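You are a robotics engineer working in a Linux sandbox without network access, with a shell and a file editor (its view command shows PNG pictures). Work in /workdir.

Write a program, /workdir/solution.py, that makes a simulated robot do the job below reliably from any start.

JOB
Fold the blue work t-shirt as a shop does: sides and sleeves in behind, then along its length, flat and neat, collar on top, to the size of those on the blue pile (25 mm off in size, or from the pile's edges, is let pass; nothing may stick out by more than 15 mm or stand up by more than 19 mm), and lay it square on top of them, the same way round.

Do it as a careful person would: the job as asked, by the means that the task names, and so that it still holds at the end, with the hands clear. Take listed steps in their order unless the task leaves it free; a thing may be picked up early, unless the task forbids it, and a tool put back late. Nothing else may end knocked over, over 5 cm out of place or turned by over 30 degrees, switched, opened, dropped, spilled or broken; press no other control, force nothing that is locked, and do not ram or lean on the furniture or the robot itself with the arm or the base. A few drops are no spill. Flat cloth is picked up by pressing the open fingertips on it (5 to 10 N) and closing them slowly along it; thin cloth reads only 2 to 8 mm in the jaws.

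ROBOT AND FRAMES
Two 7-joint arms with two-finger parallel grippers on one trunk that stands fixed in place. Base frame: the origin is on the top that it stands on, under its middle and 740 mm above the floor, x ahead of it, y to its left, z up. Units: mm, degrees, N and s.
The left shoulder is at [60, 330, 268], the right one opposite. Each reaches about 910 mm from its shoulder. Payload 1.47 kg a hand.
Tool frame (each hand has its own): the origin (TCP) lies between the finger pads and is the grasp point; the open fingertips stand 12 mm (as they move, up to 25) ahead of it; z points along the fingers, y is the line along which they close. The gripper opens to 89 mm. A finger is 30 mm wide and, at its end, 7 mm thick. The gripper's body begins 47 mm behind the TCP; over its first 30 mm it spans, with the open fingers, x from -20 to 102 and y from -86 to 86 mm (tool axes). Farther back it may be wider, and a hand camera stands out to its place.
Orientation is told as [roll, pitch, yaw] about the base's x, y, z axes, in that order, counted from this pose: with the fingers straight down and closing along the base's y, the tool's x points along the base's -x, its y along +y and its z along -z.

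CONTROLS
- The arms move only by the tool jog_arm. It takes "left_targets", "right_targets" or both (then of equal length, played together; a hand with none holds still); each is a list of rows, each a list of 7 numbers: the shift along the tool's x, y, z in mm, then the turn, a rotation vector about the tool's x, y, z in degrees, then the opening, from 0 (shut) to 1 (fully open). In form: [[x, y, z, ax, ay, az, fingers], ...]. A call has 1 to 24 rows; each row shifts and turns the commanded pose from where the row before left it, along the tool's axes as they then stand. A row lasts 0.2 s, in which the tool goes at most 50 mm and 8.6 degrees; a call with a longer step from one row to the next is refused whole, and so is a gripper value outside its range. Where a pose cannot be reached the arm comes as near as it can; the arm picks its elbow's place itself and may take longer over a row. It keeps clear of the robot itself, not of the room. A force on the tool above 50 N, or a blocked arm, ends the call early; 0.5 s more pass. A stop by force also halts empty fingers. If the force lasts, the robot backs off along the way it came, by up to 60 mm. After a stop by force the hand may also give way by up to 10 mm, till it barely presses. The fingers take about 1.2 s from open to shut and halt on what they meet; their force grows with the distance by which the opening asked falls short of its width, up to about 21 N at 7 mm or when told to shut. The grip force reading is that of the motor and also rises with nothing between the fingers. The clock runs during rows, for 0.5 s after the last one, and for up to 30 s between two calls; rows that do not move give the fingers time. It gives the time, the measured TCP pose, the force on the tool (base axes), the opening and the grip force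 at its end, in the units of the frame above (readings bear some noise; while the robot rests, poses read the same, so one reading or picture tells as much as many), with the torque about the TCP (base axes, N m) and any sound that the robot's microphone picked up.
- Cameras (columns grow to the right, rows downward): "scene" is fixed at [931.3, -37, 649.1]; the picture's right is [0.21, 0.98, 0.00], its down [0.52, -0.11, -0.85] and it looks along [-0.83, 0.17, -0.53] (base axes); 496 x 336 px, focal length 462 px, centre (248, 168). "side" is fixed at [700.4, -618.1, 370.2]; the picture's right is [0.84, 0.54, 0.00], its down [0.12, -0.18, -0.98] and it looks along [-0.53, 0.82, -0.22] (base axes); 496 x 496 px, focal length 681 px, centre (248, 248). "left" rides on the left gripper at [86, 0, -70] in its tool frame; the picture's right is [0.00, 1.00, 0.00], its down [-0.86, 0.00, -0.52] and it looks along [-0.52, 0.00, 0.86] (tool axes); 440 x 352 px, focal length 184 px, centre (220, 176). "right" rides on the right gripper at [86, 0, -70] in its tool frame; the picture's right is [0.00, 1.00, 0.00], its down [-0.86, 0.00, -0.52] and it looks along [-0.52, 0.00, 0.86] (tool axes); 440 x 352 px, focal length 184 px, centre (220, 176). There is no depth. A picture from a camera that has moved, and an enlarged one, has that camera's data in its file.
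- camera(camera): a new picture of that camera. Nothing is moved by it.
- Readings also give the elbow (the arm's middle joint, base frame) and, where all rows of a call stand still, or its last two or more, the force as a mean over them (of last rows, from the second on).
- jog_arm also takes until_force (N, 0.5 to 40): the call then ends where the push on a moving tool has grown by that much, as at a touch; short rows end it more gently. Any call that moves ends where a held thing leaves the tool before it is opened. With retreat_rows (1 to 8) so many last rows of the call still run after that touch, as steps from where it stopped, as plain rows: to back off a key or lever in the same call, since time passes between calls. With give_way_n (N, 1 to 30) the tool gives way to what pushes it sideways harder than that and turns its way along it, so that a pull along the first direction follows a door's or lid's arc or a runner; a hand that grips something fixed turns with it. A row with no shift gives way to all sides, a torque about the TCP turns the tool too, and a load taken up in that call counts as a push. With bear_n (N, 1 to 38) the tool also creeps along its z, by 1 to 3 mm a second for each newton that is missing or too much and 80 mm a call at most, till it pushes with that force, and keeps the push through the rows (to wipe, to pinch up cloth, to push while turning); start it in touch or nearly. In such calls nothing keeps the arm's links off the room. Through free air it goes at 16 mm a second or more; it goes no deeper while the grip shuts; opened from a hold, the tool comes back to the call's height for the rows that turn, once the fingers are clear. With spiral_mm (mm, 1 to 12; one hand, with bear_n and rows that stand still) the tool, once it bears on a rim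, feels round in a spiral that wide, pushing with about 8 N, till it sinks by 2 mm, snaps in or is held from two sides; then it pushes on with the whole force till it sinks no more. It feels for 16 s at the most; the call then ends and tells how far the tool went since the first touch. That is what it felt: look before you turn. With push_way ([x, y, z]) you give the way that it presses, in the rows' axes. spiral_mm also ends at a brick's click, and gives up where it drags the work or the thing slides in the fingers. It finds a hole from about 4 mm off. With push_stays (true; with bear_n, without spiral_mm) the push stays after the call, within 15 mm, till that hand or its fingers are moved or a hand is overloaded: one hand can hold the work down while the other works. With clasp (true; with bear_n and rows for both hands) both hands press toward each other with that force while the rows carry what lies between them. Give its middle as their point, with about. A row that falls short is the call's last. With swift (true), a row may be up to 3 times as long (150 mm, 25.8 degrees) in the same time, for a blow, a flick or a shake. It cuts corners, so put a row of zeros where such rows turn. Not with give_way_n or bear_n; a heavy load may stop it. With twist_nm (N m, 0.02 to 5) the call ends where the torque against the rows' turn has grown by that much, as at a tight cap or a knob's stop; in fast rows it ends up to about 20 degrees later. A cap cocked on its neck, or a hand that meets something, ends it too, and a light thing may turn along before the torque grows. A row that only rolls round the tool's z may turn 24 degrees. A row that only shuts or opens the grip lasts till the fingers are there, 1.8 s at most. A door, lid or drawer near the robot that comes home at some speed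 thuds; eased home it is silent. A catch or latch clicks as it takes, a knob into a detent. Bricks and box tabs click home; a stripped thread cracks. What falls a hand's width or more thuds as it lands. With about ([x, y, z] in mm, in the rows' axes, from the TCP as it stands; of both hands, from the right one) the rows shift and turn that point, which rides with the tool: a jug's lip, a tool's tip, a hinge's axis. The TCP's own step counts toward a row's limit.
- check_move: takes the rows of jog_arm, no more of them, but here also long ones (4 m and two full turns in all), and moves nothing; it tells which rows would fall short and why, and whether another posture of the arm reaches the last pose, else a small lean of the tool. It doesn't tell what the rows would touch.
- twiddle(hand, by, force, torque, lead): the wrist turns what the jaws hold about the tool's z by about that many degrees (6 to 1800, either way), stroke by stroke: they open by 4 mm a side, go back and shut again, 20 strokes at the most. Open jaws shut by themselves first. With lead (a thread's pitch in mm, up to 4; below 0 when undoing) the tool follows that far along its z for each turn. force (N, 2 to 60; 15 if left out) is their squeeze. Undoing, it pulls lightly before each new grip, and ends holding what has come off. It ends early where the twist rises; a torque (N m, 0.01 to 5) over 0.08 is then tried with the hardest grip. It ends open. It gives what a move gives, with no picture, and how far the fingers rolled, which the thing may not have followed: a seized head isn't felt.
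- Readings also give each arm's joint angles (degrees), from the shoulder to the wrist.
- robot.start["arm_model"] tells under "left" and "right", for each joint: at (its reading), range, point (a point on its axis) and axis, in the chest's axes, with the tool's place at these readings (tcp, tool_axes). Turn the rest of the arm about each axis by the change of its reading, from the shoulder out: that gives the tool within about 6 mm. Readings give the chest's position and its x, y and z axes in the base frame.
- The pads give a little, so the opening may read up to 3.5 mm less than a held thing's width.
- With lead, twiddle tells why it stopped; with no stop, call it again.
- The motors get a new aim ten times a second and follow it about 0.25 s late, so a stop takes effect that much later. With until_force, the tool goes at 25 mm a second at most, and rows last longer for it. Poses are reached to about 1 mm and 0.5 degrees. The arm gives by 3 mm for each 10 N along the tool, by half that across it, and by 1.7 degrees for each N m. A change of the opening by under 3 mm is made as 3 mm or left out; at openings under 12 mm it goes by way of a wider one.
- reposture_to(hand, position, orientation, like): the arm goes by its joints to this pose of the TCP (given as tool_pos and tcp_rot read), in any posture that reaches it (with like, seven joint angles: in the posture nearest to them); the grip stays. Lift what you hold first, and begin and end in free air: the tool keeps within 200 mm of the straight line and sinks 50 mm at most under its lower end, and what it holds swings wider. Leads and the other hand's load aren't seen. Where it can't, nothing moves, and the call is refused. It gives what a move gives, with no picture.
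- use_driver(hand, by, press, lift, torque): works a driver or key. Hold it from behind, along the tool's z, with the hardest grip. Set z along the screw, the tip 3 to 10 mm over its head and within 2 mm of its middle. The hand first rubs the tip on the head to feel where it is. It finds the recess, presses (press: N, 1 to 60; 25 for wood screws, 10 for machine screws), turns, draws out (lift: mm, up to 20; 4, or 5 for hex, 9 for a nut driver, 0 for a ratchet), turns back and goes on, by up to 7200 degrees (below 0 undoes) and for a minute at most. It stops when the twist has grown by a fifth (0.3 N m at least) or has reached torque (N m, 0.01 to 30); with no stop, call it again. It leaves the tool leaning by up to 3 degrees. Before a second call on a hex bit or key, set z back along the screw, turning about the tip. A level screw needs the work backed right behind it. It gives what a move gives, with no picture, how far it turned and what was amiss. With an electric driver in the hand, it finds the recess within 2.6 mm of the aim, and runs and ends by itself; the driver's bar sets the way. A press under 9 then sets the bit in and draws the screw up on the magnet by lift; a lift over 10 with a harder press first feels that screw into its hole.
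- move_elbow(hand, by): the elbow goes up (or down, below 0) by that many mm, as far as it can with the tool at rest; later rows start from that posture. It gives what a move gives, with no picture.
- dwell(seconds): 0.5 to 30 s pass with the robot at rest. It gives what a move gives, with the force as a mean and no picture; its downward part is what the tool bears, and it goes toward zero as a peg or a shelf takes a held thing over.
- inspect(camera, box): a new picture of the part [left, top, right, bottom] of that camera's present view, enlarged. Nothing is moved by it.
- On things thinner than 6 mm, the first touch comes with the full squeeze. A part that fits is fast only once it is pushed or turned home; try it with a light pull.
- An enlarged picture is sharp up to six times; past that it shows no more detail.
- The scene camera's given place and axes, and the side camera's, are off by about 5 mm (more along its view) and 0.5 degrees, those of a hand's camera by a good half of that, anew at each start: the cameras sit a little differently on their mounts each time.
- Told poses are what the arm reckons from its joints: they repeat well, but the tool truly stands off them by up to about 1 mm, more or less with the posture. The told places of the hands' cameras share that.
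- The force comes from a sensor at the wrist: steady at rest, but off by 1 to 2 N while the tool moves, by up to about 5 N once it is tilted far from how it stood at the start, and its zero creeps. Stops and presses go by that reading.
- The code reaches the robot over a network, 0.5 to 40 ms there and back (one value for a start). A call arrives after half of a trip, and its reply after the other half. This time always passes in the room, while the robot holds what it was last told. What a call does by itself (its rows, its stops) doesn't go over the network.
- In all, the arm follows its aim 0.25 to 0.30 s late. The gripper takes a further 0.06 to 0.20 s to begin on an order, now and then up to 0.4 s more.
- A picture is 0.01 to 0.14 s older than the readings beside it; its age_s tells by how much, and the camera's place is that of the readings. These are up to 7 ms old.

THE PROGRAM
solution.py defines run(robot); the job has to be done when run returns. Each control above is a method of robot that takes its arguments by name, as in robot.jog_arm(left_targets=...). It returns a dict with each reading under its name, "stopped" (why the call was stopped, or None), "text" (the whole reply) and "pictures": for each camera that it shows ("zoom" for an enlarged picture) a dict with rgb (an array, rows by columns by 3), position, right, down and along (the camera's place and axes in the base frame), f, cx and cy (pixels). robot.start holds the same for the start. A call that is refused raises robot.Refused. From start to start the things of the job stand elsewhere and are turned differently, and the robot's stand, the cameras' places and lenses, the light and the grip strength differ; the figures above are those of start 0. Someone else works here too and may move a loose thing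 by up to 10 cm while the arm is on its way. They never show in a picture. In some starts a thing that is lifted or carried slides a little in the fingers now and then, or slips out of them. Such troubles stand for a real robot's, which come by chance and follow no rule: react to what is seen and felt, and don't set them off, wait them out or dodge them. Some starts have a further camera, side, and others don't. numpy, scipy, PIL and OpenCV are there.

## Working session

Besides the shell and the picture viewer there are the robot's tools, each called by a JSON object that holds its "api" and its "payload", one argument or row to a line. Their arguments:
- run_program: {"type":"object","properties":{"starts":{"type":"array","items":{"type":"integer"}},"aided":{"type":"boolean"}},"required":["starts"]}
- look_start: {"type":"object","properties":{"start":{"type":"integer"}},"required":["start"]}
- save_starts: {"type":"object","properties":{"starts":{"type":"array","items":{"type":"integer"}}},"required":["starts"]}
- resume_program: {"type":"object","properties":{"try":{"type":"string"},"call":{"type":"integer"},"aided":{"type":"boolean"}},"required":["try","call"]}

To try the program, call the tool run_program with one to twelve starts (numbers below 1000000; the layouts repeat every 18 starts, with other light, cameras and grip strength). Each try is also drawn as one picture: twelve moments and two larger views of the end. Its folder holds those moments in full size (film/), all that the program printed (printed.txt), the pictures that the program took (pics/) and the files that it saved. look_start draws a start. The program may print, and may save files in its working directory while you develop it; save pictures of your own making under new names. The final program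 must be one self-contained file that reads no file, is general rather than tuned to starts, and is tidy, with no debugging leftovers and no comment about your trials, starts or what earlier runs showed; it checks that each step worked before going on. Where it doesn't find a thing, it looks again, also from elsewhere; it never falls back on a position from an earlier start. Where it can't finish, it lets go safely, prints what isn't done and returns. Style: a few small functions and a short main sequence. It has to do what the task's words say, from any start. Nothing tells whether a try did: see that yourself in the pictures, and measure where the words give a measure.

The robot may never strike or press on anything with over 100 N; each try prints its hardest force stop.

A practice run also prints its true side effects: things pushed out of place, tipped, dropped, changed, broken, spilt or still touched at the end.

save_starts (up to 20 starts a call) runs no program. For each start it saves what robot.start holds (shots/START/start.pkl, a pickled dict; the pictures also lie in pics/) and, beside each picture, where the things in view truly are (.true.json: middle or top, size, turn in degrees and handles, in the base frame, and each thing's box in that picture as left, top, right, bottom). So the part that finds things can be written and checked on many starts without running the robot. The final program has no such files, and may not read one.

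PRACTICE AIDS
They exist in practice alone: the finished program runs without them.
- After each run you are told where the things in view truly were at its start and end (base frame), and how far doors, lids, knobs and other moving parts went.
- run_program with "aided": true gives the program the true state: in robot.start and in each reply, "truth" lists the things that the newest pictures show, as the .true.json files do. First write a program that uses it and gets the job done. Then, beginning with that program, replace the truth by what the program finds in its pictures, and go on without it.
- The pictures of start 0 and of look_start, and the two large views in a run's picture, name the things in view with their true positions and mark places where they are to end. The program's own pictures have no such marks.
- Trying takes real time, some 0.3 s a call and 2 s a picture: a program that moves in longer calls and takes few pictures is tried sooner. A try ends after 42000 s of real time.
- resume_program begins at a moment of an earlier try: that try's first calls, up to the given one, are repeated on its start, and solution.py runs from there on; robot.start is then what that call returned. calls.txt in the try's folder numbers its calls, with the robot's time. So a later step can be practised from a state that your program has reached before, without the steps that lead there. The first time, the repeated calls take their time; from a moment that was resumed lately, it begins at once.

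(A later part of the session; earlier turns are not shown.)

View /workdir/dev/o.png

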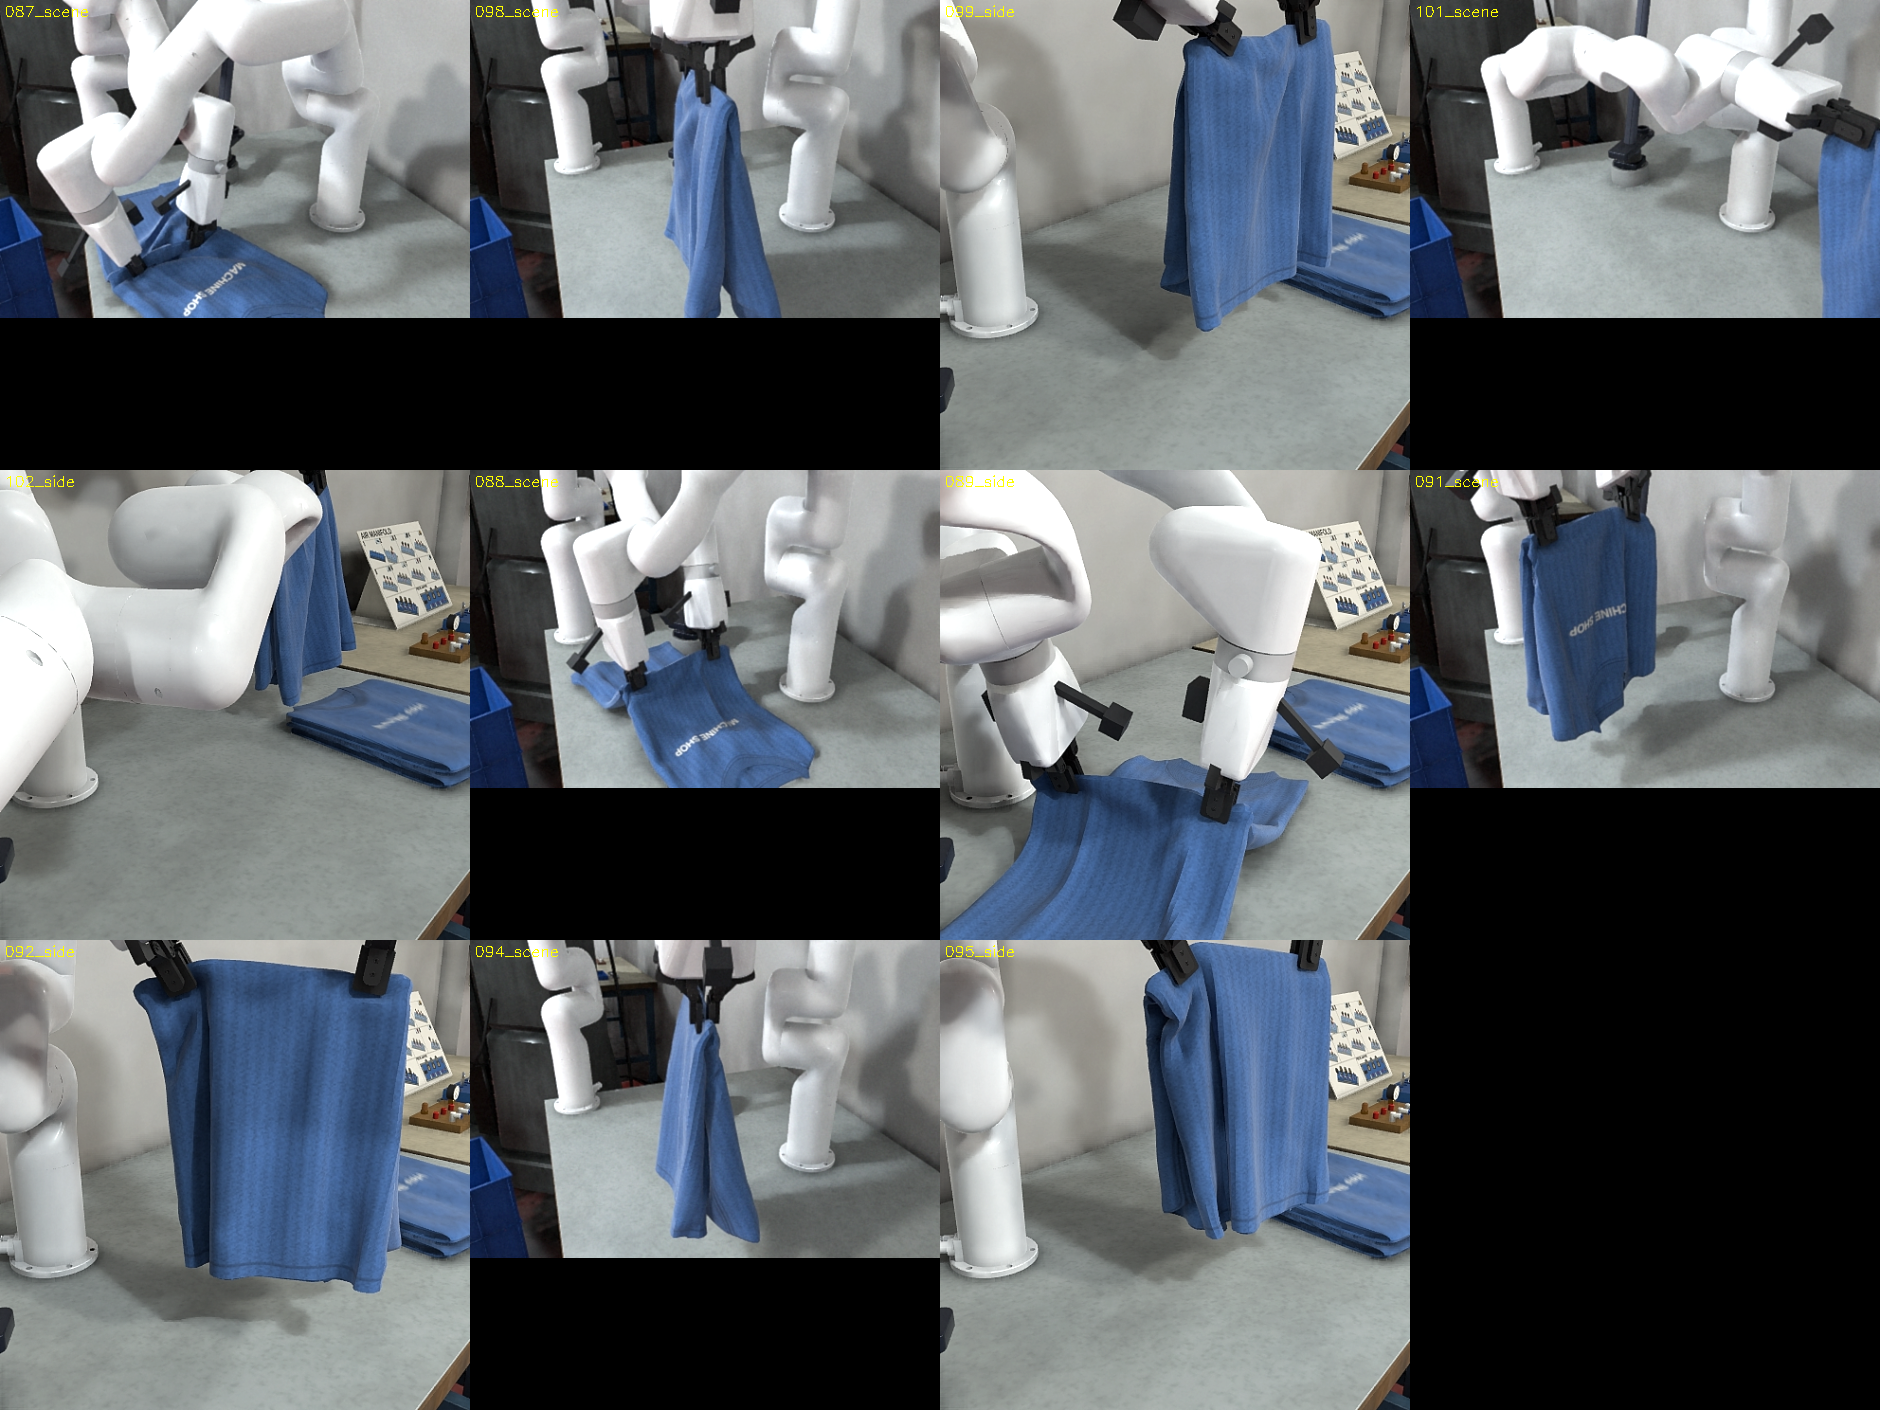

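```bash
cd /workdir/dev; cat src/expD.py | head -70; cat fake2.py; grep -n "" ../runs/018_start9/calls.txt | sed -n 48,70p | cut -c1-150; grep -E "SHIRT|PILE|^[0-9]+ (find|nudge)" ../runs/018_start9/log.txt | cut -c1-150 | tail -16
```

```text
def wrist(hand,pose):
    z=pose[1][:,2]; D=pose[0]-269*z-[*BASE[hand],268]; al=D@z
    return np.hypot(al,np.linalg.norm(D-al*z)-76)
def pinch2(a,spots,jaws,force,above=90,n=4):
    a.move(**{h:[tips_at(p,above,R,jaws),tips_at(p,8,R,jaws)] for h,(p,R) in spots.items()})
    a.rows({h:[[0,0,0,0,0,0,g] for g in np.linspace(jaws,0,n+1)] for h in spots},bear_n=force)
def hold(right,height,way,span,leans,tilt=0,roll=0,kink=0):
    R=Rotation.from_euler('ZYX',[way,-tilt,roll],degrees=True).as_matrix()
    r=np.array([*right,height]); l=r+span*R[:,0]
    K=Rotation.from_euler('z',kink,degrees=True).as_matrix()
    return {'left':tips_at(l[:2],l[2],R@facing(0,(leans[0],0))),'right':tips_at(r[:2],r[2],K@R@facing(0,(leans[1],0)))}
def stepD(a,V):
    way=15.5; e,n=unit(way),unit(way+90); pc,rot=np.array([785.,-112]),-6
    pl=V['s']*e+(-309.5+V['il'])*n; pr=V['s']*e+(-45-V['ir'])*n; S=np.linalg.norm(pl-pr); y0=way-90
    a.mark('D pinch')
    Rl=facing(y0,V['ll']*unit(y0)); Rr=facing(y0,V['lr']*unit(y0))
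    a.reposture('right',tips_at(pr+[-20,0],110,Rr),V['swr'])
    a.reposture('left',tips_at(pl+[100,0],110,Rl),V['swl'])
    pinch2(a,{'left':(pl,Rl),'right':(pr,Rr)},V['jaws'],V['force'],n=V['n'])
    a.mark('D drag'); S+=V['dten']
    r=pr+V['drag']; y1=V['y1']; LL,LR=V['leans']
    carry(a,[hold(r,9,y1,S,(V['ll'],V['lr']))])
    a.mark('D regrip'); a.picture('scene')
    a.move(right=[(None,None,.26)])
    a.move(right=[(*hold(r+V['inr']*unit(y1),V['rh']+15*np.sin(np.radians(LR)),y1,S,(LL,LR))['right'][:2],None)])
    a.picture('right')
    a.move(right=[(None,None,0)])
    a.move(left=[(None,None,.26)])
    a.move(left=[(*hold(r+V['inl']*unit(y1),V['rh']+15*np.sin(np.radians(LL)),y1,S,(LL,LR))['left'][:2],None)])
    a.move(left=[(None,None,0)])
    S+=V['inl']-V['inr']+V['dten2']; r=r+V['inr']*unit(y1)
    a.mark('D lift')
    L=(LL,LR)
    carry(a,[hold(r+[20,0],130,y1+8,S,L),hold(r+[70,0],270,y1+28,S,L),hold((400,-130),400,-10,S,L)])
    a.picture('scene'); a.picture('side'); a.mark('D over')
    x,y=unit(rot),unit(rot+90); fin=pc-(135-V['ir']-V['inr']+V['bias'])*x-(174-26)*y
    def peel(d,phi,alpha=90,extra=0,kink=0,roll=0,back=0):
        m=unit(rot+90+phi); c,s=np.cos(np.radians(alpha)),np.sin(np.radians(alpha))
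        line=x+np.sin(np.radians(phi))*(1-c)*m; tilt=np.degrees(np.arcsin(np.sin(np.radians(phi))*s))
        return hold(fin+d*(1-c)*m-back*y,56+d*s,heading(line),S,(LL,LR+extra),tilt,roll,kink)
    path=lambda P:[peel(V['top']-S/2*np.sin(np.radians(P)),P,90,V['extra'],V['kink']),peel(240,P*.9,85,V['extra']*.7,V['kink']*.7),peel(160,P*.7,80,V['extra']*.5),peel(70,P*.4,75,V['extra']*.5),peel(0,0,90,V['extra']*.4,roll=V['roll'])]
    P=next((p for p in np.arange(V['phi'],25,.5) if max(wrist('right',q['right']) for q in path(p)[:-1])<625),25)
    top,*rest=path(P); a.log('phi',P,[[round(wrist(h,q[h])) for q in path(P)] for h in HANDS])
    if not a.real: print('phi',P,[[round(wrist(h,q[h])) for q in path(P)] for h in HANDS])
    carry(a,[hold((520,-20),405,0,S,L),top])
    a.picture('scene'); a.picture('side'); a.mark('D drape')
    carry(a,rest,step=V['dstep'])
    a.mark('D off')
    a.move(**{h:[(None,None,.3)] for h in HANDS})
    a.move(**{h:[(a.pose(h)[0]+[*(-25*y),12],None,None),(a.pose(h)[0]+[*(-35*y-20*x),90],None,None)] for h in HANDS})
    a.move(left=[view(pc+[0,-20],430,-30)],right=[tips_at((400,-330),200,facing(0,(40,0)),1)]); a.picture('left')
    heights(a,pc,rot)
def heights(a,pc,rot):
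    for d in ((-70,-90),(70,-90),(70,30),(-70,30)):
        a.move(left=[view(pc+d,300,-30)]); a.call('inspect',camera='left',box=[60,30,380,286])
V=dict(s=220,rh=3,il=68,ir=70,ll=-20,lr=12,jaws=.6,force=8,n=5,dten=2,dten2=5,swl=25,swr=22,drag=[30,-100],y1=-72,leans=(15,58),inr=4,inl=0,phi=0,top=332,extra=12,kink=10,bias=6,roll=0,dstep=48)
def run(robot):
    a=Dev(robot); a.log(V); stepD(a,V)
"""fake robot with drawn pictures"""
from fake import *
from v import PILES,cv2
import fake
def U(d): return np.array([np.cos(np.radians(d)),np.sin(np.radians(d))])
def put(poly,o,w): return np.array([o+a*U(w)+b*U(w+90) for a,b in poly])
HEAP=[(0,0),(45,88),(110,95),(105,130),(150,140),(175,185),(400,75),(545,10),(535,-20),(300,-105),(155,-125),(118,-112),(140,-75)]
def shirt(l,r):
    def half(h): return [(-485,232),(-105,232),(-100,300),(20,350),(145,138),(170,90),(187,80),(165,30)] if h is None else [(-485,h),(145,h+8),(170,90),(187,80),(165,30)]
    return half(l)+[(a,-b) for a,b in half(r)[::-1]]
PILE=[(-175,137),(125,137),(150,110),(175,75),(160,0),(175,-75),(150,-110),(125,-137),(-175,-137)]
TEXT=[(-8,-80),(8,-80),(8,80),(-8,80)]
class Fake(fake.Fake):
    def __init__(s,n,verbose=True,pile=None):
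        super().__init__(n,verbose); u,v,r=pile or PILES.get(n,(780,-40,0)); s.pile=[np.array([u,v],float),r+90]
        t=[x for x in s.start['truth'] if 'work' in x['name']][0]
        ref=np.array([[306,-102],[327,81],[339,0],[133,-120],[102,93],[444,310]],float); cur=np.array([c[:2] for c in t['own_corners']]+[t['neck'][:2],t['corners'][0][:2]])
        A=ref-ref.mean(0); Bm=cur-cur.mean(0); th=np.arctan2((A[:,0]*Bm[:,1]-A[:,1]*Bm[:,0]).sum(),(A*Bm).sum()); M=np.array([[np.cos(th),-np.sin(th)],[np.sin(th),np.cos(th)]])
        s.cloth=put(HEAP,UV(M@([146,-130]-ref.mean(0))+cur.mean(0)),np.degrees(th)+10.5); s.text=None; s.rel=None
    def jog_arm(s,**kw):
        if s.g['right']==0 and kw.get('right_targets') and kw['right_targets'][0][6]>0:
            s.rel={h:UV((lambda p,R:p+25*R[:,2])(*s.k[h].fk(s.q[h])[:2])) for h in s.k}
        return super().jog_arm(**kw)
    def before(s,name,*a): pass
    def after(s,name,*a):
        if name=='spread': s.w=8; s.o=s.rel['right']+468*U(8)-225*U(98); s.l=s.r=None
        elif name=='fold_wall_side': s.w=15; s.l=128; s.o=s.rel['right']+465*U(15)-126*U(105)
        elif name=='fold_front_side': s.r=-(s.rel['right']-s.o)@U(105)+2
        elif name=='nudge_pile': s.pile[0]=s.pile[0]-[35,0]; return
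        else: return
        s.cloth=put(shirt(s.l,s.r),s.o,s.w); s.text=put(TEXT,s.o,s.w)
    def camera(s,camera):
        from lib import project,W
        r=super().camera(camera); p=r['pictures'][camera]
        if camera in s.k:
            U_,V_=np.meshgrid(np.arange(440)+.5,np.arange(352)+.5)
            from lib import backproject
            im=np.full((352,440,3),150,np.uint8)
            for poly,z,col in ((s.cloth,5,(70,110,170)),(s.text,5,(230,230,230)),(put(PILE,*s.pile),36,(70,110,170))):
                if poly is None: continue
                m=np.zeros((1000,1600),np.uint8); cv2.fillPoly(m,[np.int32(poly+[400,500])],1)
                P=UV(backproject(p,np.dstack([U_,V_]),z)); k=cv2.remap(m,np.float32(P[...,0]+400),np.float32(P[...,1]+500),cv2.INTER_NEAREST)>0
                im[k&((P[...,1]>-362))]=col
            p['rgb']=im
        return r
if __name__=='__main__':
    for n in map(int,sys.argv[2:]):
        G={}; exec(open('/workdir/solution.py').read(),G)
        f=Fake(n,int(sys.argv[1])); print('start',n)
        try: G['run'](f)
        except Exception as e:
            import traceback; traceback.print_exc()
        print(round(f.t),f.worst)
48:48 104.4 s jog_arm
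49:49 106.6 s jog_arm
50:50 107.7 s jog_arm
51:51 111.6 s reposture_to
52:52 111.6 s camera
53:53 113.2 s reposture_to
54:54 113.3 s camera
55:55 115.7 s reposture_to
56:56 115.7 s camera
57:57 118.8 s reposture_to
58:58 120.5 s jog_arm
59:59 122.0 s jog_arm
60:60 124.2 s jog_arm
61:61 128.0 s reposture_to
62:62 128.0 s camera
63:63 129.6 s reposture_to
64:64 129.6 s camera
65:65 130.4 s reposture_to
66:66 130.4 s camera
67:67 132.7 s reposture_to
68:68 138.2 s reposture_to
69:69 139.8 s reposture_to
70:70 139.8 s camera
40 find_shirt t83.9 r1130 |l [553, 104, 314] F[-0.2, -0.6, -1.3] w27.1 q[-52, -47, -2, 143, 30, 81, -87] |r [205, -320, 314] F[-0.1, 0.1, -0.1] w26.4 
SHIRT [393. -70.] 12.9 wall [119. 112. 111. 115. 119. 134. 144.] front [-191. -211. -234. -234. -273. -292. -295.] ends [162. 185. 168. 184. 157.] [-4
51 find_pile t111.6 r1530 |l [764, 83, 374] F[-0.3, -0.6, -1.3] w25.9 q[-47, -5, -1, 102, 31, 78, -82] |r [-24, -340, 95] F[-0.0, -0.1, -0.1] w26.8 q[
PILE [ 800.  -127.9] 5.4 268 349 short [38. 18.] back 15.0
53 find_shirt t113.2 r1532 |l [553, 104, 314] F[-0.7, -0.6, -1.3] w25.9 q[-52, -47, -2, 144, 30, 81, -87] |r [-24, -340, 95] F[-0.1, -0.1, -0.2] w26.8
55 find_shirt t115.7 r1533 |l [554, 104, 315] F[-0.2, -0.4, -1.2] w25.9 q[-52, -47, -2, 143, 30, 81, -87] |r [205, -319, 314] F[-0.1, -0.3, -0.3] w26.
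SHIRT [398. -79.] 16.6 wall [128. 130. 130. 131. 128. 135. 139.] front [-133. -137. -141. -141. -134. -140. -144.] ends [159. 186. 171. 188. 164.] [-5
57 nudge_pile t118.8 r1536 |l [985, -123, 129] F[0.4, -0.8, -1.1] w25.9 q[-20, 54, -1, 54, 1, 54, 29] |r [204, -320, 314] F[-0.1, -0.3, -0.3] w26.8 q[
58 nudge_pile t120.5 r1537 |l [984, -122, 8] F[0.4, -0.6, -0.8] w12.8 q[-20, 63, -1, 58, 2, 41, 28] |r [204, -319, 314] F[-0.0, -0.1, -0.4] w26.8 q[22
59 nudge_pile t122.0 r1539 |l [940, -128, 9] F[1.3, -0.3, 0.4] w12.8 q[-18, 53, -2, 76, 2, 33, 30] |r [204, -319, 314] F[-0.1, -0.4, -0.2] w26.8 q[22,
60 nudge_pile t124.2 r1541 |l [959, -125, 138] F[0.2, -0.5, -0.8] w12.8 q[-19, 47, -2, 65, 2, 50, 30] |r [204, -319, 314] F[-0.2, -0.2, -0.3] w26.8 q[
61 find_pile t128.0 r1543 |l [764, 84, 374] F[-0.6, -0.2, -1.4] w12.8 q[-44, -5, -4, 102, 31, 78, -82] |r [204, -319, 314] F[-0.2, -0.2, -0.3] w26.8 q
PILE [ 775.5 -132.2] 6.1 268 349 short [12. -4.] back 15.0
63 find_shirt t129.6 r1545 |l [554, 104, 314] F[-0.3, -0.6, -1.3] w12.8 q[-52, -47, -2, 143, 30, 81, -87] |r [204, -319, 314] F[-0.3, -0.3, -0.4] w26.
65 find_shirt t130.4 r1546 |l [554, 104, 314] F[-0.4, -0.4, -1.3] w12.8 q[-52, -47, -2, 143, 30, 81, -87] |r [204, -319, 314] F[-0.1, -0.3, -0.4] w26.
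SHIRT [399. -80.] 16.9 wall [129. 133. 132. 132. 129. 135. 138.] front [-130. -134. -139. -139. -133. -141. -146.] ends [161. 186. 171. 188. 164.] [-5
```

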